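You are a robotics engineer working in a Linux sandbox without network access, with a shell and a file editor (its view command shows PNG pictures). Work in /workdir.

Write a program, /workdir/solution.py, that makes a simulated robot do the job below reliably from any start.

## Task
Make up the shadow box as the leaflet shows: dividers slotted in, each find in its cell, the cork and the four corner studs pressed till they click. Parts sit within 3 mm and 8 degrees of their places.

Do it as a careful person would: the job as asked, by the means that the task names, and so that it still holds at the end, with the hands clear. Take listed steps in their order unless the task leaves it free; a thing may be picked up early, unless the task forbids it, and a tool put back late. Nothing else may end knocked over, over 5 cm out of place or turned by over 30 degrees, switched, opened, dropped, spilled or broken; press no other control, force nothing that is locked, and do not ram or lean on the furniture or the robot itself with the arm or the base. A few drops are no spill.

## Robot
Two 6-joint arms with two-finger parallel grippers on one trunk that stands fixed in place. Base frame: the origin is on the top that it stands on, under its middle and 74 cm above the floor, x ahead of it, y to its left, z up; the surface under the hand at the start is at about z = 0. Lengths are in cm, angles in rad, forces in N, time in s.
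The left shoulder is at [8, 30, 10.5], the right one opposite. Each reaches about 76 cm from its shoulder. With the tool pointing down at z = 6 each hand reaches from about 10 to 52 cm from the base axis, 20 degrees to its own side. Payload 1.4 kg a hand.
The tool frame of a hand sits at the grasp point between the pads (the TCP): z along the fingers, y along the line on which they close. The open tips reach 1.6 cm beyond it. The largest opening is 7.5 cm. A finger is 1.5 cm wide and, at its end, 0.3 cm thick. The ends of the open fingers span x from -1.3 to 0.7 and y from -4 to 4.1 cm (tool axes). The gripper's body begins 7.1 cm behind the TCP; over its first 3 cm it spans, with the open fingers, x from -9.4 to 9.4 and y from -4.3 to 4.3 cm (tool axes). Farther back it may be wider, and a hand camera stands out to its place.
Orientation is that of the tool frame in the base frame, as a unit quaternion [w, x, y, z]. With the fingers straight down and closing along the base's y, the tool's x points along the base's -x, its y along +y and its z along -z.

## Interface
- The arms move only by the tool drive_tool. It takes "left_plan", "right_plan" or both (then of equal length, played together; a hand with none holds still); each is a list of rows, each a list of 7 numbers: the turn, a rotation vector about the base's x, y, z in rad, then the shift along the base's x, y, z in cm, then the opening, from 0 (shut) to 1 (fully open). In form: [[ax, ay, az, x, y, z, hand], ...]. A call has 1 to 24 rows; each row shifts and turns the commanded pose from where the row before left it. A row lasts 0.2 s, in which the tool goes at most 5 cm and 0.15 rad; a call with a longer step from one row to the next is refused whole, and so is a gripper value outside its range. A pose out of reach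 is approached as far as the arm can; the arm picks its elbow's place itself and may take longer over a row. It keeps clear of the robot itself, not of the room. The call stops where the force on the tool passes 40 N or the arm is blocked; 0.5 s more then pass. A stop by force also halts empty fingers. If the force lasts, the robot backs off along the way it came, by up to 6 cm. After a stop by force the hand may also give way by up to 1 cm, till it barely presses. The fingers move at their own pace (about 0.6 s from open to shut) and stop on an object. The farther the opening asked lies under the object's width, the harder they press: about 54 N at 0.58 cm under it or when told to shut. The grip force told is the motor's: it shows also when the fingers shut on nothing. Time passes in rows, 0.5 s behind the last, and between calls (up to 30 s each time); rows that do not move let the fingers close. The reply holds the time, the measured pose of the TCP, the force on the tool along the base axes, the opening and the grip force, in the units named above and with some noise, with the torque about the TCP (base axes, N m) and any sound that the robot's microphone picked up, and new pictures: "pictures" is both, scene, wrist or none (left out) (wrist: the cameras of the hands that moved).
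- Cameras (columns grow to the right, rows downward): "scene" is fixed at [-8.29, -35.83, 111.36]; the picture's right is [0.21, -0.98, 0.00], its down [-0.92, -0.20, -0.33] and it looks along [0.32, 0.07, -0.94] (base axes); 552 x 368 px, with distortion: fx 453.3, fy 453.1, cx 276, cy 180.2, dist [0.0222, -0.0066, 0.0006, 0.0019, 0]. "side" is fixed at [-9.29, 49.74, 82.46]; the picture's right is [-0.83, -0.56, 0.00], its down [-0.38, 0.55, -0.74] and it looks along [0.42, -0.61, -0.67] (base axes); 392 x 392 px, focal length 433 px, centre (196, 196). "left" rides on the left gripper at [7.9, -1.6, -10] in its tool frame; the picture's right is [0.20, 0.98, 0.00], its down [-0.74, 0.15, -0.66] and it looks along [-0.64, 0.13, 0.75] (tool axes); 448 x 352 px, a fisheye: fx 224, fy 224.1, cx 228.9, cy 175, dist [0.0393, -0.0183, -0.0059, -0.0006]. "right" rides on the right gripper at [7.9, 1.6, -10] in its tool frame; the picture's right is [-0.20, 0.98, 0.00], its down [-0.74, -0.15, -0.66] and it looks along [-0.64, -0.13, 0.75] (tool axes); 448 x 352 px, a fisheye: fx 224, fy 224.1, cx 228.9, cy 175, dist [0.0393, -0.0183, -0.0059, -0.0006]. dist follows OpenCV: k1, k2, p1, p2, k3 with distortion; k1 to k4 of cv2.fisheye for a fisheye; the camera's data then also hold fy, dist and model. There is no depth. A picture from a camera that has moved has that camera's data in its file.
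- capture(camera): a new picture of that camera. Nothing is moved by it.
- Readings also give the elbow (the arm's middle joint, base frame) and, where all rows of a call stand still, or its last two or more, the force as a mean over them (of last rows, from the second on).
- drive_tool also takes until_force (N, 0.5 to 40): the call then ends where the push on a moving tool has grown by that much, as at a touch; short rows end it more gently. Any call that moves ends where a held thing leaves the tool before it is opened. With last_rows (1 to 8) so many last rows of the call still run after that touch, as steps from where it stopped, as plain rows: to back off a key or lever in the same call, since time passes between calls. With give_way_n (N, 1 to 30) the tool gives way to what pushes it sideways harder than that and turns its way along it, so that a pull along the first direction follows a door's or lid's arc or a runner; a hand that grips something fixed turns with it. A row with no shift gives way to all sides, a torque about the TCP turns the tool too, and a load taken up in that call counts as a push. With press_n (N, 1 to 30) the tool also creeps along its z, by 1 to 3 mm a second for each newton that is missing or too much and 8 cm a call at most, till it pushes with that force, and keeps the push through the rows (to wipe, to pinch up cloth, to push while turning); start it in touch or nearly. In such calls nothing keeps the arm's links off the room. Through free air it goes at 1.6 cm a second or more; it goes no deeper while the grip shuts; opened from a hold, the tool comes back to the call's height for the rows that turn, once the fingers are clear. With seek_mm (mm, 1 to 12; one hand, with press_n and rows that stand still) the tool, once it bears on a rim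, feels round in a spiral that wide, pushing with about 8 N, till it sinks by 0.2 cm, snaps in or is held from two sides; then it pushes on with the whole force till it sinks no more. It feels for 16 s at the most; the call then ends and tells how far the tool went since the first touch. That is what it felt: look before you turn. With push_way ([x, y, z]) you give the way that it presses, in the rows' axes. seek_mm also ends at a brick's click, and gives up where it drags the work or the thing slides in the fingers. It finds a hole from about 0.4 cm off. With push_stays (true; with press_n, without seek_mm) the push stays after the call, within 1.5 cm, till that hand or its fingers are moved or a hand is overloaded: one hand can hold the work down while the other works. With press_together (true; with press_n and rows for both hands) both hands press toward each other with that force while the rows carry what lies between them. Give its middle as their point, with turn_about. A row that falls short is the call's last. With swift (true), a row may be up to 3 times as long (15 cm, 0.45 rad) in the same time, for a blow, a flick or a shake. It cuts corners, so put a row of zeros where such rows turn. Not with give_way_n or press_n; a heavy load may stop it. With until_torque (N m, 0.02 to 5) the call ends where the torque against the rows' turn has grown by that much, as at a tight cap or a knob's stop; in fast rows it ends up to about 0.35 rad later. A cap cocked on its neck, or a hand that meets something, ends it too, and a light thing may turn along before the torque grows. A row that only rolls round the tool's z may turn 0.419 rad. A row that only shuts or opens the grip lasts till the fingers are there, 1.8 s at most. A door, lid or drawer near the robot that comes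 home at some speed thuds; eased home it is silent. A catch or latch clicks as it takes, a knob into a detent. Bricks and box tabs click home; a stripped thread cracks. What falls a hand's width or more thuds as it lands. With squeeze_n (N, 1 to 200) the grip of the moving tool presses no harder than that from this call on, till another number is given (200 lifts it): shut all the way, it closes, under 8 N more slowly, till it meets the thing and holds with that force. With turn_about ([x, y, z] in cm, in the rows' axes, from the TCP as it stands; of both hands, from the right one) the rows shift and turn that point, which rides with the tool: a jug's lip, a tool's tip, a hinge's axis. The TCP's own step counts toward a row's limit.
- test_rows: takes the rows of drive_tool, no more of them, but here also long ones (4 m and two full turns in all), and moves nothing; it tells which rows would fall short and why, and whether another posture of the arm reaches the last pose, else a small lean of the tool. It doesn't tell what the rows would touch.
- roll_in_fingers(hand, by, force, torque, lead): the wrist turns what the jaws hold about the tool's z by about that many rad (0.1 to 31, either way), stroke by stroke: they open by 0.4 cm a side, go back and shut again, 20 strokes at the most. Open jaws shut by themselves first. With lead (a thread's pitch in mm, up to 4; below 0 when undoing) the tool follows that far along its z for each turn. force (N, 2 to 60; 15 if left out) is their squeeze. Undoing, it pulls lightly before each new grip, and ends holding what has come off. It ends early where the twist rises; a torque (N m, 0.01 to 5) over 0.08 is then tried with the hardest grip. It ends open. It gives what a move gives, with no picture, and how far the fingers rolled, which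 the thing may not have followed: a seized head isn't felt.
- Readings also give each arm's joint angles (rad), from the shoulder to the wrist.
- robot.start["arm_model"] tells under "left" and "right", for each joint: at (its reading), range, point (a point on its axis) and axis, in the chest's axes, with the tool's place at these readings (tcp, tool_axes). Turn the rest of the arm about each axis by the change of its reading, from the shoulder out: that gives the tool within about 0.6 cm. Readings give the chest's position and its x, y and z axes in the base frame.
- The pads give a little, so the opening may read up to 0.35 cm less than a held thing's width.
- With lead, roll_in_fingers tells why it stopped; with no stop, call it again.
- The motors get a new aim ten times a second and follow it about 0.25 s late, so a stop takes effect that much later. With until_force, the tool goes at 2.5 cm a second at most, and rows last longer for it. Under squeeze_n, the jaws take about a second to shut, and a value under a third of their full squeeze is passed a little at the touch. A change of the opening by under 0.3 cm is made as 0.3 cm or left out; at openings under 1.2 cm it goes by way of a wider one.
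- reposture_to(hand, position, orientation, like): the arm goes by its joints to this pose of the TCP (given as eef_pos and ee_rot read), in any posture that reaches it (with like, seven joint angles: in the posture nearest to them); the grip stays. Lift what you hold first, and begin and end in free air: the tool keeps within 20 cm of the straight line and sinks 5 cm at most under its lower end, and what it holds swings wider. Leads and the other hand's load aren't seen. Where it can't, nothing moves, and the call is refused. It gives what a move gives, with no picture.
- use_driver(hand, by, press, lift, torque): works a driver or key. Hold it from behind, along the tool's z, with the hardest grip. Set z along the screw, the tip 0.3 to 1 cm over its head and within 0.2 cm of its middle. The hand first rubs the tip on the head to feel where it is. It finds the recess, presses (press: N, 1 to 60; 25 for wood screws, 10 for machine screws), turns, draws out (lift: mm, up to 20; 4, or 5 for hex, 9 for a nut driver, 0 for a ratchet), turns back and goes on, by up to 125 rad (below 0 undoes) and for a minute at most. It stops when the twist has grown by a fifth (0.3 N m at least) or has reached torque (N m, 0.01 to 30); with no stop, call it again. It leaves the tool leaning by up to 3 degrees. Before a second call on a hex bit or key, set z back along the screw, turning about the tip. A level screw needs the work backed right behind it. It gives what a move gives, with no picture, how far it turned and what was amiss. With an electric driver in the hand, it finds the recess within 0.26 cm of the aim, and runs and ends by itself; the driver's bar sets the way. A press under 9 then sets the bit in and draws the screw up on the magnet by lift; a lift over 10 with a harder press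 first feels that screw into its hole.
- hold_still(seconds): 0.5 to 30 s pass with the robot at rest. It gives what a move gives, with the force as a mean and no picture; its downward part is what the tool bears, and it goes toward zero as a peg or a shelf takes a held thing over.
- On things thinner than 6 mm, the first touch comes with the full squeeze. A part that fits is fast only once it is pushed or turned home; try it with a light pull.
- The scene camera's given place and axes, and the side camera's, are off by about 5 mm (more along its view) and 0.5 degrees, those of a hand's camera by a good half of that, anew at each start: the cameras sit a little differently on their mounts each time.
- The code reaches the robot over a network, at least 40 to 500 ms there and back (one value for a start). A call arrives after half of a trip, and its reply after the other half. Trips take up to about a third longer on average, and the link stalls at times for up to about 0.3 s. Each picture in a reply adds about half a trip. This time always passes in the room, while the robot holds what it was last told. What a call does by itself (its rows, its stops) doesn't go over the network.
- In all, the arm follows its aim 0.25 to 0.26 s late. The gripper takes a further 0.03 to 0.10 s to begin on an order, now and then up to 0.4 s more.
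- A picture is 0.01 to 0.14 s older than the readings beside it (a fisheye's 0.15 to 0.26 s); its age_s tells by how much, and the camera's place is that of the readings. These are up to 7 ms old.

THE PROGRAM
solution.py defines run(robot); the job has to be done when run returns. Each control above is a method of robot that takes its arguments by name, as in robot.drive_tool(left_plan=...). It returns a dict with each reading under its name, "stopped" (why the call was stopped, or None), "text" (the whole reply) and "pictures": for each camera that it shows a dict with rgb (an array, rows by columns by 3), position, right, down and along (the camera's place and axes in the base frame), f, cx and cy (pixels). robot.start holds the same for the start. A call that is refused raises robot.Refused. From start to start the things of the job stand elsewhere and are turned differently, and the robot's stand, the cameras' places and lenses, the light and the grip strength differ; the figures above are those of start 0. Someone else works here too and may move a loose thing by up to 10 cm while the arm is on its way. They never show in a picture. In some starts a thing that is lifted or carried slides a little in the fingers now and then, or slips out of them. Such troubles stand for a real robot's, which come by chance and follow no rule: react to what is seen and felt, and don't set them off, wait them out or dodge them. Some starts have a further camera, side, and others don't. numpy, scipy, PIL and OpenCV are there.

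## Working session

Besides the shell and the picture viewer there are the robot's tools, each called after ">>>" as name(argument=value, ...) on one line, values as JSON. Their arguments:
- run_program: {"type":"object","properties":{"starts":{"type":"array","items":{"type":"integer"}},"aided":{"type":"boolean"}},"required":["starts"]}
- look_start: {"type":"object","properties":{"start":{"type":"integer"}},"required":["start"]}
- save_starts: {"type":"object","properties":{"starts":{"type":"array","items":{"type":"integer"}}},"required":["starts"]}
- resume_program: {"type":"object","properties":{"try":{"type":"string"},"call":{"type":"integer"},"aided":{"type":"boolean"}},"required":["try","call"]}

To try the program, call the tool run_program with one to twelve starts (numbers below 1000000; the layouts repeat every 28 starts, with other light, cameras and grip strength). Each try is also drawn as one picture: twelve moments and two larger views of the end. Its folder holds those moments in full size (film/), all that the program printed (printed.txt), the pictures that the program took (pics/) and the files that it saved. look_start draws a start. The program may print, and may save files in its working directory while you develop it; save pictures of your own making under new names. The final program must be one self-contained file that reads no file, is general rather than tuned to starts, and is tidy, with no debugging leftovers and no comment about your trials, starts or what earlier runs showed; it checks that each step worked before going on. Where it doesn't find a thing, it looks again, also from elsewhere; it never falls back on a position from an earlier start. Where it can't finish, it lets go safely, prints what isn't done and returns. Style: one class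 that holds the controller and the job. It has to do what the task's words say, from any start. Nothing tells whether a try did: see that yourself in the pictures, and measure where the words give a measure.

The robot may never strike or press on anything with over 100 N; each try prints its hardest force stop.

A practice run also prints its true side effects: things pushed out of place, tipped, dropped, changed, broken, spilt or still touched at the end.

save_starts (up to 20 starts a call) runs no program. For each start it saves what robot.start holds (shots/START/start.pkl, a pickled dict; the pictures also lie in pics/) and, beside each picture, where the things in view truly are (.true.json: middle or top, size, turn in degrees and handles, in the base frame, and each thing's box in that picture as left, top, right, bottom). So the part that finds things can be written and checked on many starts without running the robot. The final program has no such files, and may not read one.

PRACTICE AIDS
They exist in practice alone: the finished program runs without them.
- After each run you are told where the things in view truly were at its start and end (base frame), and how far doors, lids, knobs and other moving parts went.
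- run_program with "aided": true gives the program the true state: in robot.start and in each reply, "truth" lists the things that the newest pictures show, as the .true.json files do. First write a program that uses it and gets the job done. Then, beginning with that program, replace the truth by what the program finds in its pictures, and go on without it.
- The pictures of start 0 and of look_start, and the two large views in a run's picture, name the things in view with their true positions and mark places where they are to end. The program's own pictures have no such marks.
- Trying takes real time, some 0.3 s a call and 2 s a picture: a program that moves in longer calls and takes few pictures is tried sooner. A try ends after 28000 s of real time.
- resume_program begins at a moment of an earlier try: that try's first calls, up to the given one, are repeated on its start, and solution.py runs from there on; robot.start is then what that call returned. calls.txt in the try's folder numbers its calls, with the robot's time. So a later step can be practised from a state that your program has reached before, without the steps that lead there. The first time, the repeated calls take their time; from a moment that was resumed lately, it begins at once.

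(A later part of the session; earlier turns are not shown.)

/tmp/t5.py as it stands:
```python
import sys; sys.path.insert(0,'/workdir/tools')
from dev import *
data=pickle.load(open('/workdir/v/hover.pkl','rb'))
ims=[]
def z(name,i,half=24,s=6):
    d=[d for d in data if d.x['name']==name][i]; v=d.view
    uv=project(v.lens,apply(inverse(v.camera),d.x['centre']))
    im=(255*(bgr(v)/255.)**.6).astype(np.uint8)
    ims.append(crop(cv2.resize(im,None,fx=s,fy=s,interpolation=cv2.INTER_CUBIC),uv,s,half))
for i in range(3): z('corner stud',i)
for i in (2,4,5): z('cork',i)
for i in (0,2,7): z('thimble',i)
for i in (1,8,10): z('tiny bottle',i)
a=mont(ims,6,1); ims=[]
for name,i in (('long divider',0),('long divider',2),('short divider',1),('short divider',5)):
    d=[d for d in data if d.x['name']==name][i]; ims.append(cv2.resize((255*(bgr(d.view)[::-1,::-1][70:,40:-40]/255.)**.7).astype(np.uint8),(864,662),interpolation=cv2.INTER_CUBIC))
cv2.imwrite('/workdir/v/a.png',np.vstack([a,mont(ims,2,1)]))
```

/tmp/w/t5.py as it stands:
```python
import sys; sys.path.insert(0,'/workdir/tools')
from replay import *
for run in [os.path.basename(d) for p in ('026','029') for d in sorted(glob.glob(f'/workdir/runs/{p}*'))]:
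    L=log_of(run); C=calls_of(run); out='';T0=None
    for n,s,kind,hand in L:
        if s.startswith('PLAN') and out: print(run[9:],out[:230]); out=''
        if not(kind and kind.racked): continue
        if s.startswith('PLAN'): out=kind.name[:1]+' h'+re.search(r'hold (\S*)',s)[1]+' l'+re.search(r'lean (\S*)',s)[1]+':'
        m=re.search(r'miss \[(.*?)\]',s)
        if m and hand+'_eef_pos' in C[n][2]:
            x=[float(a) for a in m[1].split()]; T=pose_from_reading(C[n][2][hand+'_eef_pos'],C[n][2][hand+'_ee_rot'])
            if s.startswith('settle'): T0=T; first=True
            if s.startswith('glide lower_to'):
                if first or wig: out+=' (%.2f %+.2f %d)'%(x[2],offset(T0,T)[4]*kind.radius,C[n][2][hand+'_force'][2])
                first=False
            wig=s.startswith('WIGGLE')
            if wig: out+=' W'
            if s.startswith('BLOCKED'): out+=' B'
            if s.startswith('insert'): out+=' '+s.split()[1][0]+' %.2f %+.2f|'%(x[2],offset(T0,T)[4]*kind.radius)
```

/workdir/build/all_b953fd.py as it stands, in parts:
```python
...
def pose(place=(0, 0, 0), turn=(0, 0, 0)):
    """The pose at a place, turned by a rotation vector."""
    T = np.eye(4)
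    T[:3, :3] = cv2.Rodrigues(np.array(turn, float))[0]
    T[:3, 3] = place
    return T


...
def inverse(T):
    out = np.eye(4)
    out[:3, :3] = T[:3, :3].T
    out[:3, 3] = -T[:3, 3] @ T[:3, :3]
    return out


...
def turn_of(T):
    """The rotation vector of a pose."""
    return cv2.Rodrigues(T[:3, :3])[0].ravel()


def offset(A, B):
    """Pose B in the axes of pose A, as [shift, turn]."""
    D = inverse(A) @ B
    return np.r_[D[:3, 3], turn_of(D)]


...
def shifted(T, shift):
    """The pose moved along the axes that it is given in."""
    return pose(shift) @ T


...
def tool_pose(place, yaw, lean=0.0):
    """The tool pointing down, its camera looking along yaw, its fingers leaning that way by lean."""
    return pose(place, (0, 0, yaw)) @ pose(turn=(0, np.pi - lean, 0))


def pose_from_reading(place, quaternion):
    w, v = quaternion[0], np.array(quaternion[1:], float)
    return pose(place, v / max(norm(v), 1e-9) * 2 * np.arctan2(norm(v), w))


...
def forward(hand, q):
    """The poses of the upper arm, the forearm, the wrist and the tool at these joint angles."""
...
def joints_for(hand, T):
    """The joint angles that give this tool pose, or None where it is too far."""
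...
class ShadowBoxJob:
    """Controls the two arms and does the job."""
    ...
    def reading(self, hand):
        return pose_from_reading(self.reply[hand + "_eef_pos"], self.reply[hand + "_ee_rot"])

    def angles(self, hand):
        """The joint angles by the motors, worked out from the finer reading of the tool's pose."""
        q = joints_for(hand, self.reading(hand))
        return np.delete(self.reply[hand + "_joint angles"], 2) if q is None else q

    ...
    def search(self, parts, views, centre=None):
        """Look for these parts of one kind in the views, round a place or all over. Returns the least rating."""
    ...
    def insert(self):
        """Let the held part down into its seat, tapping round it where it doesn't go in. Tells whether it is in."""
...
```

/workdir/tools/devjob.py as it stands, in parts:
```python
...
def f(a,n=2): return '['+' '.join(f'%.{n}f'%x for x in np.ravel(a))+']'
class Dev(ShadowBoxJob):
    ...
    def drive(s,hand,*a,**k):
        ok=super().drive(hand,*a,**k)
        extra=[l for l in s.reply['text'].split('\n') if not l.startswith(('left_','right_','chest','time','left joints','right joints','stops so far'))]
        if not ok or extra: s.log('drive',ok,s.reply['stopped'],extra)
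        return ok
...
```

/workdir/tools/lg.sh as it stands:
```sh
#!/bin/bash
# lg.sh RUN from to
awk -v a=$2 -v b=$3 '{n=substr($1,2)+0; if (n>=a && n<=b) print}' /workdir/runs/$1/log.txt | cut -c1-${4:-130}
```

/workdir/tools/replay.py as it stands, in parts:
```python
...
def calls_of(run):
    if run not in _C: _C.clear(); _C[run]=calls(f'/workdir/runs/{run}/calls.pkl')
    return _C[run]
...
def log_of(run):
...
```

```bash
cd /workdir && sed -i "s/re.search(r'hold (\\\\S\*)',s)\[1\]/(re.search(r'hold (\\\\S*)',s) or '??')[1]/; s/re.search(r'lean (\\\\S\*)',s)\[1\]/(re.search(r'lean (\\\\S*)',s) or '??')[1]/" /tmp/w/t5.py && python /tmp/w/t5.py > /tmp/w/t5.txt; grep -c . /tmp/w/t5.txt; grep "W\|F" /tmp/w/t5.txt | cut -c1-200; echo; grep -v "W\|F" /tmp/w/t5.txt | grep " l h" | head -12;  grep -v "W\|F" /tmp/w/t5.txt | grep " s h" | tail -12
```

```text
112
107 s h? l0: (2.27 -0.01 2) W (1.66 +0.02 0) T -0.15 -0.01|
107 s h? l0: (2.24 -0.03 1) W (1.64 -0.00 1) T -0.20 -0.01|
111 l h? l20: (1.64 +0.07 2) W T -0.18 +0.11|
111 s h? l0: (2.11 -0.02 4) W (2.08 +0.02 4) W W F 1.06 -0.09| (2.00 +0.02 2) W (1.67 +0.01 0) T -0.50 -0.01|
84 s h? l10: (2.28 -0.01 4) W (1.66 +0.03 0) T -0.23 +0.03|
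86 s h? l0: (2.35 +0.03 4) W (1.75 +0.09 0) T -0.09 +0.09|
88 s h? l0: (2.04 -0.06 4) W (1.99 -0.06 5) W W F 1.45 -0.02|
88 s h? l0: (2.42 -0.00 4) W (1.78 +0.01 0) T -0.19 +0.02|
88 s h? l0: (1.69 -0.06 0) W W F 0.23 -0.15| (1.90 +0.01 3) W W F 1.01 -0.00| (1.76 -0.02 0) T 0.17 -0.03|
89 s h? l0: (2.06 +0.04 1) W (1.54 +0.08 0) T -0.30 +0.08|
89 s h? l0: (2.39 -0.06 4) W (1.67 -0.03 0) T -0.12 -0.04|
93 l h? l0: (2.29 +0.00 3) W (1.83 +0.08 0) T 0.02 +0.05|
96 l h? l10: (2.01 -0.02 3) W (1.51 +0.02 0) T 0.05 +0.05|
96 s h? l10: (2.03 -0.01 2) W (1.64 +0.01 0) T -0.47 +0.01|
96 s h? l10: (2.25 +0.02 2) W (1.45 +0.08 0) T 0.06 -0.02|
96 s h? l10: (1.96 -0.01 4) W (1.95 -0.02 2) W W F 0.88 -0.08| (1.83 +0.04 2) W W F 0.80 -0.02| (1.75 +0.01 2) W W F 0.75 -0.07| (1.74 +0.04 0) W W F 0.62 -0.02| (1.81 +0.00 0) W W F 0.70 -0.06| (1.80
96 s h? l0: (1.97 -0.01 2) W (1.92 -0.04 2) T -0.38 -0.06|
113 s h1.6 l10: (2.40 -0.01 2) W (2.00 +0.01 0) T -0.03 +0.03|
113 s h1.4 l10: (1.97 +0.01 0) W (1.62 +0.00 0) T -0.12 -0.03|
114 s h-2.3 l0: (2.33 +0.01 1) W (1.76 +0.07 0) T -0.10 +0.05|
115 l h1.5 l0: (2.23 +0.04 3) W (2.15 -0.02 4) B (2.12 -0.02 4) W (1.98 -0.15 2) W W F 0.86 -0.12| (2.21 -0.05 3) W (2.10 -0.12 3) W W F 0.87 -0.15|
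115 l h1.6 l20: (2.19 -0.26 4) W (2.15 -0.25 3) B (2.29 -0.12 3) W (2.09 -0.19 3) W W F 0.88 -0.16| (2.22 -0.23 3) W (2.11 -0.21 3) W W F 0.76 -0.16|
115 l h1.3 l20: (2.21 +0.16 2) W (2.12 +0.25 1) T 0.13 +0.10|
115 s h-2.3 l0: (2.42 +0.00 3) W (2.37 +0.04 5) B (1.85 +0.03 2) W W F 1.73 +0.00| (2.20 -0.01 4) W (1.63 +0.01 0) W W F 0.92 -0.04|
116 l h1.4 l10: (2.34 +0.02 3) W (1.77 -0.03 0) T -0.09 -0.00|
116 s h1.5 l0: (1.96 -0.06 -1) W (1.66 -0.04 0) T -0.09 -0.02|
116 s h1.6 l10: (1.81 -0.02 1) W T 0.22 -0.03|
117 s h1.5 l0: (2.34 -0.03 4) W (1.37 -0.01 0) T -0.09 -0.01|
121 l h1.5 l0: (2.14 -0.05 3) W (1.83 -0.02 0) T -0.22 -0.04|
124 s h-2.2 l10: (2.22 +0.01 6) W (2.23 -0.00 5) B (2.13 -0.01 1) W (1.68 -0.01 0) T -0.26 -0.01|
124 s h-2.2 l10: (2.50 -0.16 3) W (2.34 -0.22 2) B (2.42 -0.11 3) W (2.43 -0.11 4) B (2.51 -0.09 4) W (2.33 -0.13 1) B (2.29 -0.09 2) W (2.30 -0.12 3) B (2.74 -0.05 4) W (2.60 -0.11 2) B (2.63 +0.01 0
124 s h-2.2 l10: (1.97 -0.01 4) W (1.83 -0.05 1) T -0.20 -0.06|
132 l h-4.3 l0: (2.02 +0.02 1) W (1.64 +0.02 1) W W F 0.51 -0.02| (1.44 -0.02 0) T -0.16 -0.07|
132 s h1.5 l0: (2.21 -0.01 1) W (1.81 +0.01 0) T -0.05 +0.03|

104 l h? l0: (1.66 -0.05 0) T -0.17 -0.09|
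107 l h? l0: (1.81 -0.00 0) T -0.15 -0.02|
108 l h? l0: (1.66 +0.00 0) T -0.22 -0.05|
109 l h? l0: (1.69 +0.00 1) T -0.19 -0.01|
110 l h? l0: (1.66 +0.05 0) T -0.25 +0.02|
84 l h? l0: (1.76 -0.07 0) T -0.11 -0.14|
86 l h? l0: (1.78 +0.00 0) T -0.19 -0.07|
88 l h? l10: (1.72 +0.00 0) T -0.26 -0.14|
89 l h? l0: (1.81 -0.00 0) T -0.23 +0.05|
112 l h-4.3 l0: (1.37 -0.04 0) T -0.20 -0.04|
113 l h-4.2 l10: (1.83 -0.03 0) T -0.16 -0.08|
114 l h1.5 l0: (1.73 -0.05 0) T -0.24 +0.00|
121 s h-2.3 l0: (1.80 -0.01 0) T -0.09 -0.04|
121 s h-2.3 l0: (1.57 +0.00 0) T 0.05 -0.02|
124 s h-2.2 l10:
124 s h-2.2 l20: (1.80 -0.01 0) T -0.00 -0.00|
124 s h-2.2 l10:
132 s h-2.2 l10: (1.72 -0.01 1) T -0.16 -0.01|
132 s h1.6 l20: (1.63 +0.03 0) T -0.05 +0.06|
139 s h-2.3 l0: (1.85 -0.05 0) T -0.10 -0.06|
139 s h1.5 l0:
139 s h1.5 l0:
139 s h1.5 l0: (1.81 -0.00 1) T -0.47 +0.03|
139 s h1.5 l0: (1.72 +0.01 0) T -0.45 +0.02|
```

```bash
cd /workdir && bash tools/lg.sh 029_start124 619 660 110 | cut -d' ' -f1,3- | grep "box share"; python tools/show.py 029_start124 5 36 4 624 628 632 647 665 676 682 690;  bash tools/lg.sh 029_start124 680 775 110 | cut -d' ' -f1,3- | grep -v "box share" | cut -c1-100 | head -70
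```

```text
#621  box share 0.96 n 130 [0.07 -0.22 0.16] [-6 -0 1]
#624  box share 0.91 n 102 [0.25 0.01 0.17] [-7 -1 2]
#628  box share 0.91 n 100 [0.09 0.04 0.11] [-6 -0 0]
#632  box share 0.91 n 102 [-0.04 -0.01 0.08] [-7 1 -4]
#636  box share 0.91 n 101 [0.03 0.04 0.09] [-6 -0 0]
#642  box share 0.90 n 99 [0.07 0.06 0.08] [-6 -0 0]
#647  box share 0.90 n 100 [-0.08 0.03 0.06] [-5 1 -0]
#653  box share 0.89 n 101 [-0.04 -0.01 0.06] [-6 2 -0]
#680  settle True n 3 err [-0.07 -0.06 0.08] miss [-0.27 -0.30 0.42] -6
#682  glide press 6 err [-0.02 0.10 0.20] F [-1 1 6] miss [-0.12 -0.25 0.25] -5
#683  glide press 12 err [0.05 0.31 0.04] F [1 -2 12] miss [0.11 -0.19 0.08] -5
#684  glide press 18 err [0.08 0.43 -0.13] F [-2 0 18] miss [0.24 -0.13 -0.09] -6
#685  glide press 21.5 err [0.09 0.63 -0.37] F [-0 -1 21] miss [0.41 -0.02 -0.34] -4
#686  glide press 25 err [0.09 0.71 -0.81] F [-1 -1 23] miss [0.49 0.04 -0.78] -7
#687  glide press 29 err [0.11 0.78 -1.00] F [0 -5 28] miss [0.57 0.07 -0.98] -7
#688  glide press 1 err [-0.02 0.16 0.31] F [-2 3 0] miss [-0.06 -0.21 0.35] -8
#692  settle True n 3 err [0.08 0.05 -0.10] miss [-0.09 -0.35 0.34] -7
#694  glide press 6 err [0.14 0.38 -0.07] F [0 -0 6] miss [0.24 -0.19 0.07] -8
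#695  glide press 12 err [0.11 0.54 -0.25] F [0 -2 12] miss [0.35 -0.08 -0.12] -7
#696  glide press 18 err [0.20 0.71 -0.43] F [0 -2 18] miss [0.56 -0.06 -0.30] -6
#697  glide press 21.5 err [0.16 0.89 -0.67] F [-0 -1 21] miss [0.70 0.10 -0.56] -6
#698  glide press 25 err [0.20 0.95 -0.84] F [2 -2 23] miss [0.78 0.09 -0.73] -4
#699  glide press 29 err [0.19 1.05 -1.35] F [1 -3 26] miss [0.88 0.17 -1.25] -4
#700  glide press 1 err [0.16 0.33 -0.05] F [0 -0 1] miss [0.19 -0.26 0.08] -3
#706  settle True n 5 err [0.00 0.06 0.03] miss [-0.12 -0.30 0.27] 1
#708  glide press 6 err [0.08 0.27 0.12] F [-0 1 4] miss [0.11 -0.23 0.05] -5
#709  glide press 12 err [0.13 0.43 -0.02] F [-0 -0 13] miss [0.27 -0.17 -0.09] -6
#710  glide press 18 err [0.17 0.57 -0.16] F [-1 -0 17] miss [0.42 -0.11 -0.24] -8
#711  glide press 21.5 err [0.12 0.76 -0.43] F [-0 0 21] miss [0.57 0.05 -0.52] -8
#712  glide press 25 err [0.15 0.84 -0.74] F [-0 -2 25] miss [0.66 0.08 -0.83] -9
#713  glide press 29 err [0.22 0.94 -1.06] F [1 -3 28] miss [0.80 0.09 -1.15] -9
#714  glide press 1 err [-0.02 0.20 0.31] F [-1 2 0] miss [-0.02 -0.18 0.25] -11
#715   fasten -> True None
#715 insert True miss [-0.05 -0.16 0.29] -10
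#716  glide ease  err [-0.06 -0.07 0.39] F [2 -4 1] 
#718  glide rise  err [0.12 0.02 0.21] F [-1 3 -1] 
#718 UNSEEN corner stud rating 0.24 share 0.48 n 10 [-0.15 -0.14 0.02] [3 -2 0]
#720 UNSEEN corner stud rating 0.10 share 0.16 n 3 [0.15 -0.03 -0.00] [0 2 -0]
#723 UNSEEN corner stud rating 0.00 share 0.00 n 0 [0.00 0.00 0.00] [0 0 0]
#725 UNSEEN corner stud rating 0.16 share 0.25 n 4 [0.17 0.00 -0.00] [0 2 0]
#727 UNSEEN corner stud rating 0.00 share 0.00 n 0 [0.00 0.00 0.00] [0 0 0]
#732 UNSEEN corner stud rating 0.00 share 0.00 n 0 [0.00 0.00 0.00] [0 0 0]
#734 UNSEEN corner stud rating 0.34 share 0.45 n 7 [0.31 -0.01 -0.02] [0 2 0]
#737 UNSEEN corner stud rating 0.55 share 0.55 n 11 [0.36 0.10 -0.01] [-3 2 0]
#739 UNSEEN corner stud rating 0.00 share 0.00 n 0 [0.00 0.00 0.00] [0 0 0]
#739 MISPLACED corner stud False
#739 FINAL
#740 SEATED long divider rating 0.86 share 0.86 n 55 [0.00 0.12 -0.00] [17 8 -8]
#740 SEATED short divider rating 0.81 share 0.81 n 43 [0.08 -0.05 -0.00] [-15 -3 -5]
#740 SEATED short divider rating 0.83 share 0.83 n 34 [0.00 0.11 -0.00] [17 -2 0]
#740 SEATED short divider rating 1.00 share 1.00 n 42 [-0.00 -0.17 0.00] [-73 1 -1]
#740 SEATED cork rating 0.89 share 0.89 n 33 [0.00 -0.02 0.00] [-10 -9 -0]
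#740 SEATED teal spool rating 0.89 share 0.89 n 94 [-0.00 0.07 -0.01] [-10 -10 -0]
#740 SEATED red spool rating 0.61 share 0.89 n 34 [-0.05 0.03 -0.00] [-8 10 0]
#740 UNSEEN small bead rating 0.45 share 0.90 n 9 [0.04 -0.08 0.00] [0 -2 -0]
#740 UNSEEN small cog rating 0.00 share 0.00 n 0 [0.00 0.00 0.00] [0 0 0]
#740 SEATED thimble rating 0.92 share 0.92 n 39 [-0.05 -0.01 0.00] [-10 -5 -0]
#740 SEATED domino rating 0.99 share 0.99 n 98 [-0.03 -0.01 0.01] [-8 2 -9]
#740 SEATED mask rating 0.96 share 0.96 n 131 [0.03 -0.11 0.02] [-22 1 6]
#740 UNSEEN corner stud rating 0.40 share 0.40 n 10 [-0.06 0.14 -0.00] [2 -2 0]
#740 UNSEEN corner stud rating 0.00 share 0.00 n 0 [0.00 0.00 0.00] [0 0 0]
#740 UNSEEN corner stud rating 0.00 share 0.00 n 0 [0.00 0.00 0.00] [0 0 0]
#740 SEATED corner stud rating 1.00 share 1.00 n 20 [0.04 -0.07 0.01] [-0 1 0]
#742 SEATED small bead rating 0.95 share 0.95 n 35 [-0.00 -0.02 0.01] [12 23 -0]
#742 SEATED small cog rating 0.86 share 0.86 n 38 [0.03 -0.02 0.01] [10 -11 5]
#742 UNSEEN corner stud rating 0.50 share 1.00 n 8 [0.01 0.10 0.00] [1 1 0]
#742 SEATED corner stud rating 1.00 share 1.00 n 19 [-0.11 0.05 0.01] [-0 -0 -0]
#742 UNSEEN corner stud rating 0.00 share 0.00 n 0 [0.00 0.00 0.00] [0 0 0]
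#744 SEATED corner stud rating 1.00 share 1.00 n 18 [0.03 -0.02 0.00] [-0 1 0]
#744 UNSEEN corner stud rating 0.38 share 0.41 n 7 [0.37 0.06 -0.03] [-0 2 0]
#747 UNSEEN corner stud rating 0.42 share 0.42 n 8 [0.22 0.16 -0.01] [-3 2 -0]
#749 UNSEEN corner stud rating 0.00 share 0.00 n 0 [0.00 0.00 0.00] [0 0 0]
#754 UNSEEN corner stud rating 0.21 share 0.32 n 12 [0.17 -0.03 0.00] [2 3 -0]
#757 UNSEEN corner stud rating 0.00 share 0.00 n 0 [0.00 0.00 0.00] [0 0 0]
#759 UNSEEN corner stud rating 0.00 share 0.00 n 0 [0.00 0.00 0.00] [0 0 0]
#761 UNSEEN corner stud rating 0.00 share 0.00 n 0 [0.00 0.00 0.00] [0 0 0]
#761 MISPLACED corner stud [11.97 -23.08 0.00]
#761 PLAN corner stud right lean 10  cost 3.3 w1.2/2.5 lead 3 gap 1.0 from [12 -23] to [13 -20] 
```

View /workdir/v/a.png

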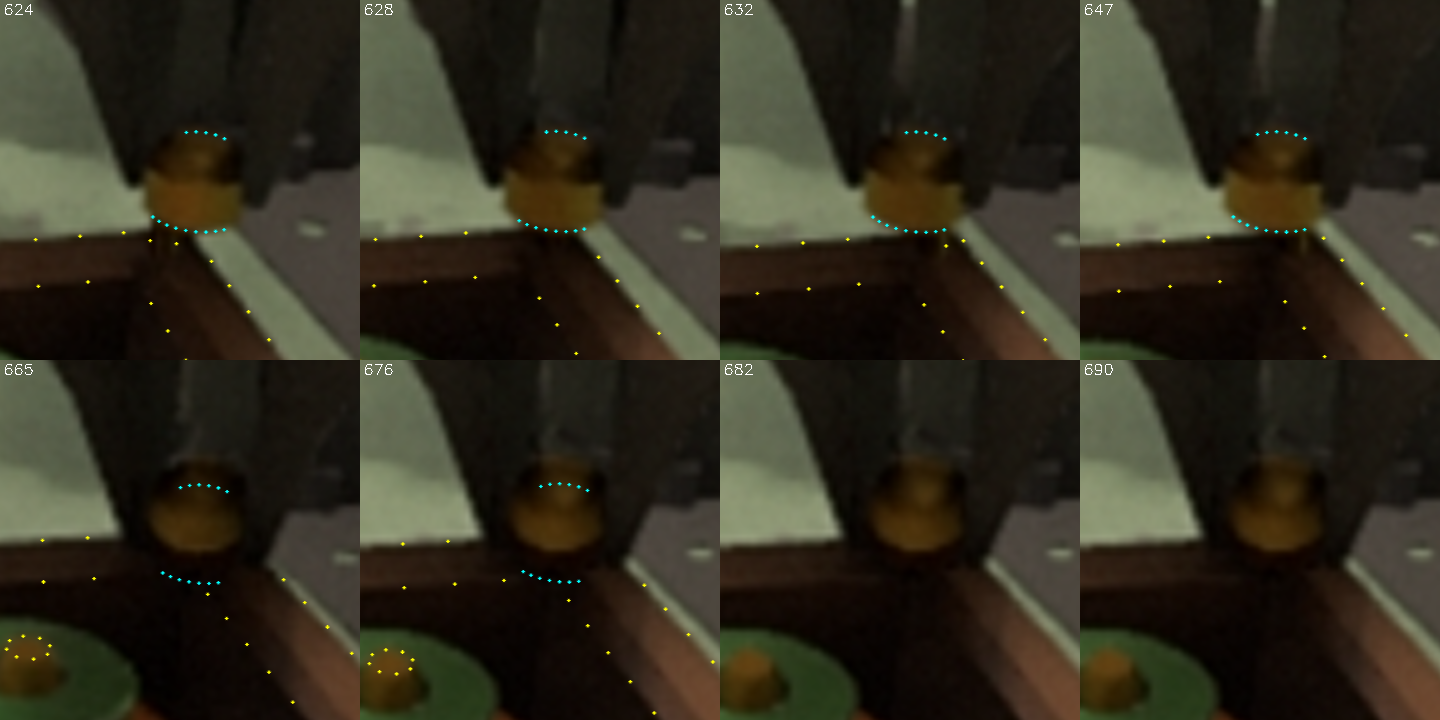

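```bash
cd /workdir && cat > /tmp/w/t6.py <<'E'
import sys; sys.path.insert(0,'/workdir/tools')
from replay import *
import collections
rows=[]
for run in [os.path.basename(d) for p in ('023','024','025','026','029') for d in sorted(glob.glob(f'/workdir/runs/{p}*'))]:
    try: L=log_of(run)
    except: continue
    seq=[];lean=None;snap=False;z=None;kk=None
    def flush():
        if seq: rows.append((kk,run,lean,list(seq)))
    for n,s,kind,hand in L:
        if s.startswith('PLAN'):
            flush(); seq=[]; lean=(re.search(r'lean (\S*)',s) or '??')[1]; kk=kind and kind.name
        if not(kind and kind.pressed): continue
        m=re.search(r'miss \[(.*?)\]',s); x=m and [float(a) for a in m[1].split()]
        if x and (s.startswith('glide lower_to') or s.startswith('glide insert  ') or s.startswith('WIGGLE')): z=x
        if s.startswith('BLOCKED'): seq.append(('B',z[2],z[0],z[1])); 
        if 'snap' in s and 'heard' in s: snap=True
        p=re.match(r'glide \w+ ([\d.]+) ',s)
        if p and float(p[1])>=6:
            if float(p[1])==6: seq.append(['N',z[2],z[0],z[1]])
            if snap and seq and seq[-1][0]=='N': seq[-1][0]='%g'%float(p[1]); snap=False
        if s.startswith('SEATED') or s.startswith('UNSEEN'):
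            if snap and not seq: seq.append(('0',z[2] if z else 9,0,0))
            snap=False
    flush()
for name in ('corner stud','cork'):
    R=[r for r in rows if r[0]==name]; print(name,len(R),collections.Counter(r[3][-1][0] for r in R),collections.Counter(r[2] for r in R))
    z=np.array([r[3][-1][1] for r in R if r[3][-1][0] not in 'NB']); print(' z clicked',np.percentile(z,[0,2,10,50,90,98,100]).round(2))
    xy=np.array([r[3][-1][2:] for r in R if r[3][-1][0] not in 'NB']); print(' xy sd',xy.std(0).round(2),xy.mean(0).round(2))
    for r in R:
        if len(r[3])>1 or r[3][-1][0] in 'NB' or float(r[3][-1][0])>20: print('  ',r[1],'l',r[2],' '.join('%s:%.2f'%(s[0],s[1]) for s in r[3])[:120],'(%.2f %.2f)'%tuple(r[3][-1][2:]))
E
python /tmp/w/t6.py
```

```text
corner stud 118 Counter({'12': 75, '18': 25, 'N': 9, '29': 5, '21.5': 2, 'B': 1, '25': 1}) Counter({'10': 93, '20': 15, '0': 5, '30': 4, '38': 1})
 z clicked [-0.06  0.02  0.05  0.12  0.22  0.28  0.39]
 xy sd [0.06 0.04] [-0.02 -0.01]
   024_start67 l 10 29:0.08 (-0.03 0.02)
   024_start70 l 10 B:0.95 B:0.99 B:0.96 B:0.96 B:0.95 B:0.94 B:0.55 B:0.89 B:0.58 B:0.49 B:0.92 12:0.15 (-0.01 -0.01)
   024_start70 l 30 B:0.52 N:0.18 N:0.25 N:0.15 N:0.16 N:0.11 N:0.19 N:0.17 18:0.24 (0.29 0.11)
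   024_start71 l 10 N:0.06 N:0.11 N:0.08 N:0.14 B:0.58 N:0.12 B:0.55 N:0.11 B:0.58 N:0.16 N:0.13 12:0.12 (-0.00 -0.02)
   024_start75 l 10 N:-0.25 N:-0.21 N:0.31 N:0.06 N:0.24 B:0.38 B:0.49 B:0.50 B:0.43 N:-0.16 N:0.24 N:0.23 (-0.06 0.10)
   024_start78 l 10 N:-0.06 N:-0.03 N:0.01 N:-0.02 29:0.02 (-0.07 -0.03)
   026_start104 l 20 B:0.46 B:0.39 B:0.45 B:0.39 B:0.37 B:0.39 6:0.35 N:0.05 N:0.08 N:0.08 N:0.05 N:0.08 (-0.06 0.21)
   026_start110 l 10 N:0.10 B:0.61 N:0.15 B:0.60 N:0.18 12:0.13 (0.03 -0.09)
   026_start110 l 20 N:0.08 B:0.63 N:0.16 18:0.11 (-0.09 0.07)
   026_start110 l 20 B:0.28 12:0.25 (-0.00 0.03)
   026_start84 l 10 N:0.15 6:0.11 N:0.08 N:0.13 N:0.09 N:0.10 N:0.11 N:0.09 N:0.07 N:0.11 N:0.09 N:0.12 (-0.28 -0.00)
   026_start84 l 38 B:0.52 N:0.09 B:0.55 B:0.52 (-0.40 -0.21)
   026_start89 l 10 B:0.39 B:0.35 B:0.36 B:0.85 B:0.41 B:0.36 B:0.39 B:0.82 12:0.39 (0.15 -0.05)
   026_start93 l 10 N:0.14 6:0.20 N:0.13 N:0.06 N:0.06 N:0.14 N:0.11 N:0.07 N:0.04 N:0.06 (0.01 -0.20)
   026_start96 l 30 N:0.12 N:0.14 N:0.13 N:0.23 N:0.20 N:0.19 N:0.08 N:0.20 N:0.18 N:0.15 N:0.02 N:0.23 (-0.07 -0.15)
   029_start112 l 10 25:-0.06 (-0.06 -0.00)
   029_start112 l 10 21.5:0.14 (-0.01 -0.03)
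   029_start113 l 10 29:0.12 (0.03 0.00)
   029_start114 l 10 21.5:0.20 (0.07 -0.00)
   029_start117 l 10 N:0.13 (-0.02 -0.02)
   029_start119 l 10 N:0.03 (-0.06 0.04)
   029_start121 l 10 N:0.05 (-0.06 0.01)
   029_start124 l 10 29:0.15 (-0.01 -0.00)
   029_start124 l 30 B:0.50 B:0.54 B:0.52 B:0.54 B:0.52 B:0.55 N:0.54 N:0.13 N:0.13 N:0.13 N:0.13 (-0.01 -0.41)
   029_start132 l 10 B:0.52 12:0.13 (-0.04 0.04)
   029_start139 l 10 29:0.09 (-0.03 0.03)
cork 31 Counter({'18': 25, '21.5': 4, '12': 2}) Counter({'0': 21, '10': 7, '30': 2, '20': 1})
 z clicked [-0.11 -0.1  -0.09 -0.01  0.06  0.21  0.34]
 xy sd [0.05 0.06] [ 0.01 -0.01]
   026_start108 l 0 N:-0.14 N:-0.02 N:-0.04 N:-0.08 N:-0.03 N:0.01 N:0.32 21.5:0.02 (-0.02 0.08)
   026_start110 l 0 21.5:0.03 (-0.04 0.01)
   026_start93 l 10 21.5:-0.04 (0.06 0.08)
   029_start121 l 0 21.5:0.34 (-0.01 -0.21)
```

```bash
cd /workdir && cat > /tmp/w/t7.py <<'E'
import sys; sys.path.insert(0,'/workdir/tools')
from replay import *
def trace(run):
    C=calls_of(run); cmd={h:pose_from_reading(C[0][2][h+'_eef_pos'],C[0][2][h+'_ee_rot']) for h in HANDS}; out=[]
    for n,(name,k,r) in enumerate(C):
        if name!='drive_tool': continue
        h='left' if 'left_plan' in k else 'right'
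        for row in k[h+'_plan']: a=cmd[h]; cmd[h]=pose(a[:3,3]+row[3:6],row[:3])@shifted(a,-a[:3,3])
        T=pose_from_reading(r[h+'_eef_pos'],r[h+'_ee_rot']); bad=bool(r['stopped'] or 'out of reach' in r['text'])
        if bad: cmd[h]=T
        out.append((n,h,T[:3,3]-cmd[h][:3,3],norm(offset(cmd[h],T)[3:]),r[h+'_force'],bad,bool(k.get('pictures')),len(k[h+'_plan']),norm(T[:2,3]-SHOULDER[h][:2])))
    return out
if __name__=='__main__':
    for n,h,d,a,F,bad,pic,rows,reach in trace(sys.argv[1]):
        if int(sys.argv[2])<=n<=int(sys.argv[3]): print(n,h[0],d.round(2),'%.3f'%a,np.round(F).astype(int),'BAD'*bad,'pic'*pic,rows,'%.0f'%reach)
E
python /tmp/w/t7.py 029_start124 538 566; python /tmp/w/t7.py 029_start124 598 607; python /tmp/w/t7.py 029_start124 0 900 | grep BAD | cut -c1-12 | tr '\n' ' '
```

```text
538 l [-0.19  0.38 -0.26] 0.029 [-2  1 -1]  pic 5 50
540 l [ 0.06  0.2  -0.37] 0.042 [ 2 -1  1]  pic 9 40
541 l [-0.09  0.15 -0.33] 0.029 [1 0 1]   6 39
542 l [ 0.1   0.25 -0.1 ] 0.026 [1 0 1]   6 39
543 l [ 0.04  0.31 -0.07] 0.026 [-1  2  2]  pic 5 39
544 l [0.05 0.31 0.34] 0.026 [-1  1  5]  pic 2 39
545 l [ 0.06  0.29 -0.21] 0.026 [-1  0  2]   6 39
546 l [ 0.02  0.24 -0.1 ] 0.027 [-1  0  0]   6 39
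547 l [-0.1   0.17 -0.11] 0.029 [ 0 -1  1]   6 39
548 l [-0.01  0.33 -0.23] 0.026 [0 0 0]   2 39
549 l [-0.29  0.47 -0.83] 0.036 [-3  0 -2]  pic 5 39
551 l [ 0.04  0.59 -0.4 ] 0.036 [-1  1  0]  pic 18 49
552 l [-0.13  0.43 -0.55] 0.036 [ 0 -3  1]   6 50
553 l [-0.17  0.41 -0.74] 0.036 [ 0 -4  0]   6 50
554 l [-0.2   0.32 -0.43] 0.035 [ 0 -2  1]   6 50
555 l [-0.19  0.41 -0.71] 0.034 [ 0 -1  0]   6 50
556 l [-0.12  0.4  -0.54] 0.039 [ 0  2 -1]   6 50
558 l [-0.21  0.38 -0.5 ] 0.041 [ 1 -3  1]   6 50
559 l [-0.18  0.39 -0.43] 0.037 [0 0 0]   6 50
560 l [-0.1   0.37 -0.63] 0.042 [ 1 -1  0]   6 50
561 l [-0.16  0.34 -0.35] 0.039 [ 0 -1  1]   6 50
562 l [-0.14  0.33 -0.55] 0.042 [ 0 -2  0]   6 50
563 l [0.08 0.3  0.01] 0.029 [-1  6 -2]   1 51
564 l [ 0.03  0.33 -0.11] 0.028 [-1  4 -1]   1 52
566 l [-0.13  0.37 -0.47] 0.036 [ 0 -2  1]  pic 10 33
599 r [ 0.51 -0.07 -0.23] 0.021 [ 0  1 -3]   16 35
601 l [-0.19  0.43 -0.07] 0.028 [-2  0 -1]  pic 18 48
602 l [-0.21  0.32 -0.24] 0.031 [-1  0  0]   6 49
603 l [-0.16  0.37 -0.48] 0.032 [-1  0  0]   6 49
604 l [-0.08  0.31 -0.03] 0.027 [ 0 -1  1]  pic 4 49
605 l [-0.22  0.2  -0.68] 0.037 [2 0 1]   6 49
606 l [-0.2   0.31 -0.72] 0.039 [1 0 0]   6 49
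607 l [-0.01  0.33 -0.17] 0.027 [ 1 -2  1]   2 49
167 l [0. 0. 174 l [0. 0. 175 l [0. 0. 177 l [0. 0. 181 l [0. 0. 182 l [0. 0. 
```

```bash
cd /workdir && bash tools/lg.sh 029_start124 160 184 210 | cut -d' ' -f1,3- | grep -v "box share\|held merit" | head -24; cat > solution.py <<'E'
import sys; sys.path.insert(0,'/workdir/tools')
from devjob import *
from scipy.spatial.transform import Rotation as R
def run(robot):
    job=ShadowBoxJob(robot); h='left'
    def show(tag,A):
        T=job.reading(h); print(tag,f(T[:3,3]-A[:3,3]),f(turn_of(T@inverse(A))*1e3,0),f(job.reply[h+'_force'],0),'t%.1f'%job.reply['time'])
    def probe(tag,A):
        q=joints_for(h,A); E=[]
        for s in (1,-1):
            job.drive(h,[forward(h,q+s*0.04)[3],A],still=3); E.append(job.angles(h)-q)
        print(tag,'mean',f(np.mean(E,0)*1e3,0),'half',f((E[0]-E[1])/2*1e3,0))
    def repost(A):
        job.reply=robot.reposture_to(hand=h,position=A[:3,3].tolist(),orientation=np.roll(R.from_matrix(A[:3,:3]).as_quat(),1).tolist(),like=job.reply[h+'_joint angles'])
        job.aim[h]=A; show('reposture',A)
    A=tool_pose((34,32,14),0,0.1); job.drive(h,[A],still=3); show('first',A); probe('before',A)
    repost(A); print(job.reply['text'][:60].replace('\n','|'),job.reply['stopped']); probe('after repost',A)
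    ok=job.drive(h,[shifted(A,(0,0,25))],still=1); print(ok,job.reply['text'][-260:].replace('\n','|'))
    job.drive(h,[A],still=3); show('back',A); probe('after out of reach',A)
    repost(A); probe('after repost',A)
    job.aim[h]=shifted(A,(0.7,0.5,-0.4)); job.drive(h,[A],still=3); probe('offset',A)
    repost(job.reading(h)); probe('after repost to reading',A)
    B=tool_pose((52,22,9),-0.3,0.45); job.drive(h,[B],still=3); probe('far',B); repost(job.reading(h)); probe('far after',B)
E
```

```text
#161  settle True n 5 err [-0.10 -0.08 0.06] miss [-0.16 0.11 2.84] -3
#162  glide lower_to  err [0.08 -0.06 0.53] F [1 -2 3] miss [-0.16 -0.11 2.29] 1
#163  glide lower_to  err [0.12 -0.06 0.18] F [-1 1 0] miss [-0.16 -0.14 2.30] -2
#164  WIGGLE insert miss [-0.18 -0.09 2.30] -0
#165  glide lower_to  err [-0.01 -0.15 0.53] F [3 -5 4] miss [-0.27 0.00 2.30] -3
#165  BLOCKED excess -0.18 miss [-0.27 0.00 2.30] -3
#167 drive False None ['left hand out of reach, approached as far as the arm can: row 1 (row 1: joint 4 at its end (1 is at the shoulder); short by 0.6 cm and 0.035 rad)']
#168  settle True n 2 err [-0.03 0.08 0.12] miss [-0.00 0.09 3.27] -0
#169  glide lower_to  err [-0.08 0.04 1.21] F [0 -2 5] miss [-0.07 0.11 2.74] 0
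#170  glide lower_to  err [-0.07 0.02 0.87] F [-1 2 1] miss [-0.09 0.10 2.75] 0
#171  WIGGLE insert miss [-0.32 -0.03 2.64] -7
#172  glide lower_to  err [0.01 -0.24 1.05] F [-1 2 2] miss [-0.36 -0.00 2.60] -5
#172  BLOCKED excess 0.12 miss [-0.47 -0.02 2.49] -5
#174 drive False None ['left hand out of reach, approached as far as the arm can: row 1 (row 1: joint 4 at its end (1 is at the shoulder); short by 1.1 cm and 0.017 rad)']
#175 drive False None ['left hand out of reach, approached as far as the arm can: row 1 (row 1: joint 4 at its end (1 is at the shoulder); short by 0.4 cm and 0.035 rad)']
#175  settle True n 2 err [-0.33 -0.10 -0.08] miss [-0.23 0.20 2.79] -1
#176  glide lower_to  err [-0.08 -0.03 0.81] F [-3 6 0] miss [-0.14 -0.01 2.63] -2
#177 drive False None ['left hand out of reach, approached as far as the arm can: row 1 (row 1: joint 4 at its end (1 is at the shoulder); short by 0.4 cm and 0.0 rad)']
#177  glide lower_to  err [-0.05 -0.05 0.47] F [-1 2 3] miss [-0.15 -0.04 2.65] -2
#178  WIGGLE insert miss [-0.02 -0.13 2.31] -5
#179  glide lower_to  err [0.02 0.06 0.47] F [0 0 1] miss [-0.02 -0.09 2.27] -4
#179  BLOCKED excess -0.21 miss [-0.02 -0.09 2.27] -4
#181 drive False None ['left hand out of reach, approached as far as the arm can: row 1 (row 1: joint 4 at its end (1 is at the shoulder); short by 1.5 cm and 0.017 rad)']
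#182 drive False None ['left hand out of reach, approached as far as the arm can: row 1 (row 1: joint 4 at its end (1 is at the shoulder); short by 0.7 cm and 0.035 rad)']
```

>>> run_program(starts=[1])

```text
start 1: the program ran to its end; ended at 37 s after 25 calls; force stops 0; side effects: none; picture: runs/030_start1/film.png
truly, at the start (base frame, cm): shadow box middle [27.8, -9.9, 2.1], turned -92.0 degrees; red spool middle [32.1, -44.3, 1.4], turned 150.0 degrees; teal spool middle [20.8, -27.9, 1.4], turned 121.0 degrees; tiny bottle middle [41.1, 4.2, 1.6], turned -145.0 degrees; large cog middle [31.4, -39.3, 0.4], turned -89.0 degrees; small cog middle [28.6, -50.9, 0.4], turned -105.0 degrees; large disc bead middle [11.4, -44.5, 0.4], turned 68.0 degrees; small disc bead middle [22.2, -35.6, 0.4], turned -174.0 degrees; domino middle [39.5, -9.2, 0.5], turned 63.0 degrees; resin mask middle [41.8, -17.1, 0.5], turned 170.0 degrees; thimble middle [15.9, -6.2, 1.1], turned 158.0 degrees; long divider middle [21.5, 18.3, 1.8], turned -90.0 degrees; short divider middle [26.0, 18.3, 1.8], turned -90.0 degrees; short divider middle [30.5, 18.3, 1.8], turned -90.0 degrees; short divider middle [35.0, 18.3, 1.8], turned -90.0 degrees; cork middle [16.5, -29.9, 0.7], turned -82.0 degrees
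truly, at the end (base frame, cm): shadow box middle [27.8, -9.9, 2.1], turned -92.0 degrees; red spool middle [32.1, -44.3, 1.4], turned 150.0 degrees; teal spool middle [20.8, -27.9, 1.4], turned 121.0 degrees; tiny bottle middle [41.1, 4.2, 1.6], turned -145.0 degrees; large cog middle [31.4, -39.3, 0.4], turned -89.0 degrees; small cog middle [28.6, -50.9, 0.4], turned -105.0 degrees; large disc bead middle [11.4, -44.5, 0.4], turned 68.0 degrees; small disc bead middle [22.2, -35.6, 0.4], turned -174.0 degrees; domino middle [39.5, -9.2, 0.5], turned 63.0 degrees; resin mask middle [41.8, -17.1, 0.5], turned 170.0 degrees; thimble middle [15.9, -6.2, 1.1], turned 158.0 degrees; long divider middle [21.5, 18.3, 1.8], turned -90.0 degrees; short divider middle [26.0, 18.3, 1.8], turned -90.0 degrees; short divider middle [30.5, 18.3, 1.8], turned -90.0 degrees; short divider middle [35.0, 18.3, 1.8], turned -90.0 degrees; cork middle [16.5, -29.9, 0.7], turned -82.0 degrees
first [0.07 -0.15 -0.12] [2 8 2] [1 0 1] t1.6
before mean [-2 0 3 -2 1 -1] half [5 7 3 5 5 7]
reposture [0.13 0.02 0.10] [-2 -8 -4] [0 1 0] t5.6
time: 5.6|left_eef_pos: [34.13, 32.02, 14.1]|left_ee_rot: [0 None
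after repost mean [2 1 -3 4 1 1] half [7 4 8 -0 7 8]
False t_joint angles: [0.007, 0.452, 0.0, 1.285, 1.429, 1.567, 0.007]|right_elbow: [19.5, -29.89, 34.2]|left joints allow a turn about the tool's z of: [2.094, -2.269]|chest position: [-0.0, 0.03, 10.5]|chest axes: [[1.0, 0.0, 0.0], [0.0, 1.0, 0.0], [0.0, 0.0, 1.0]]
back [0.03 -0.08 0.05] [-2 2 -0] [2 1 1] t11.4
after out of reach mean [3 -3 -2 5 8 -3] half [7 4 9 -2 7 6]
reposture [-0.06 0.06 0.16] [0 -4 -6] [-1 1 0] t15.4
after repost mean [-1 -1 6 -5 2 2] half [4 7 4 5 3 2]
offset mean [14 -28 18 11 5 17] half [5 4 7 2 6 6]
reposture [0.01 0.01 0.01] [0 -2 0] [0 0 0] t23.9
after repost to reading mean [3 1 -1 4 3 5] half [6 6 4 4 3 6]
far mean [-3 -10 8 5 -1 -5] half [5 11 -4 9 6 4]
reposture [0.00 0.01 -0.01] [-2 2 -1] [2 -1 0] t33.3
far after mean [2 -3 5 -1 1 1] half [5 8 8 -0 3 2]
```

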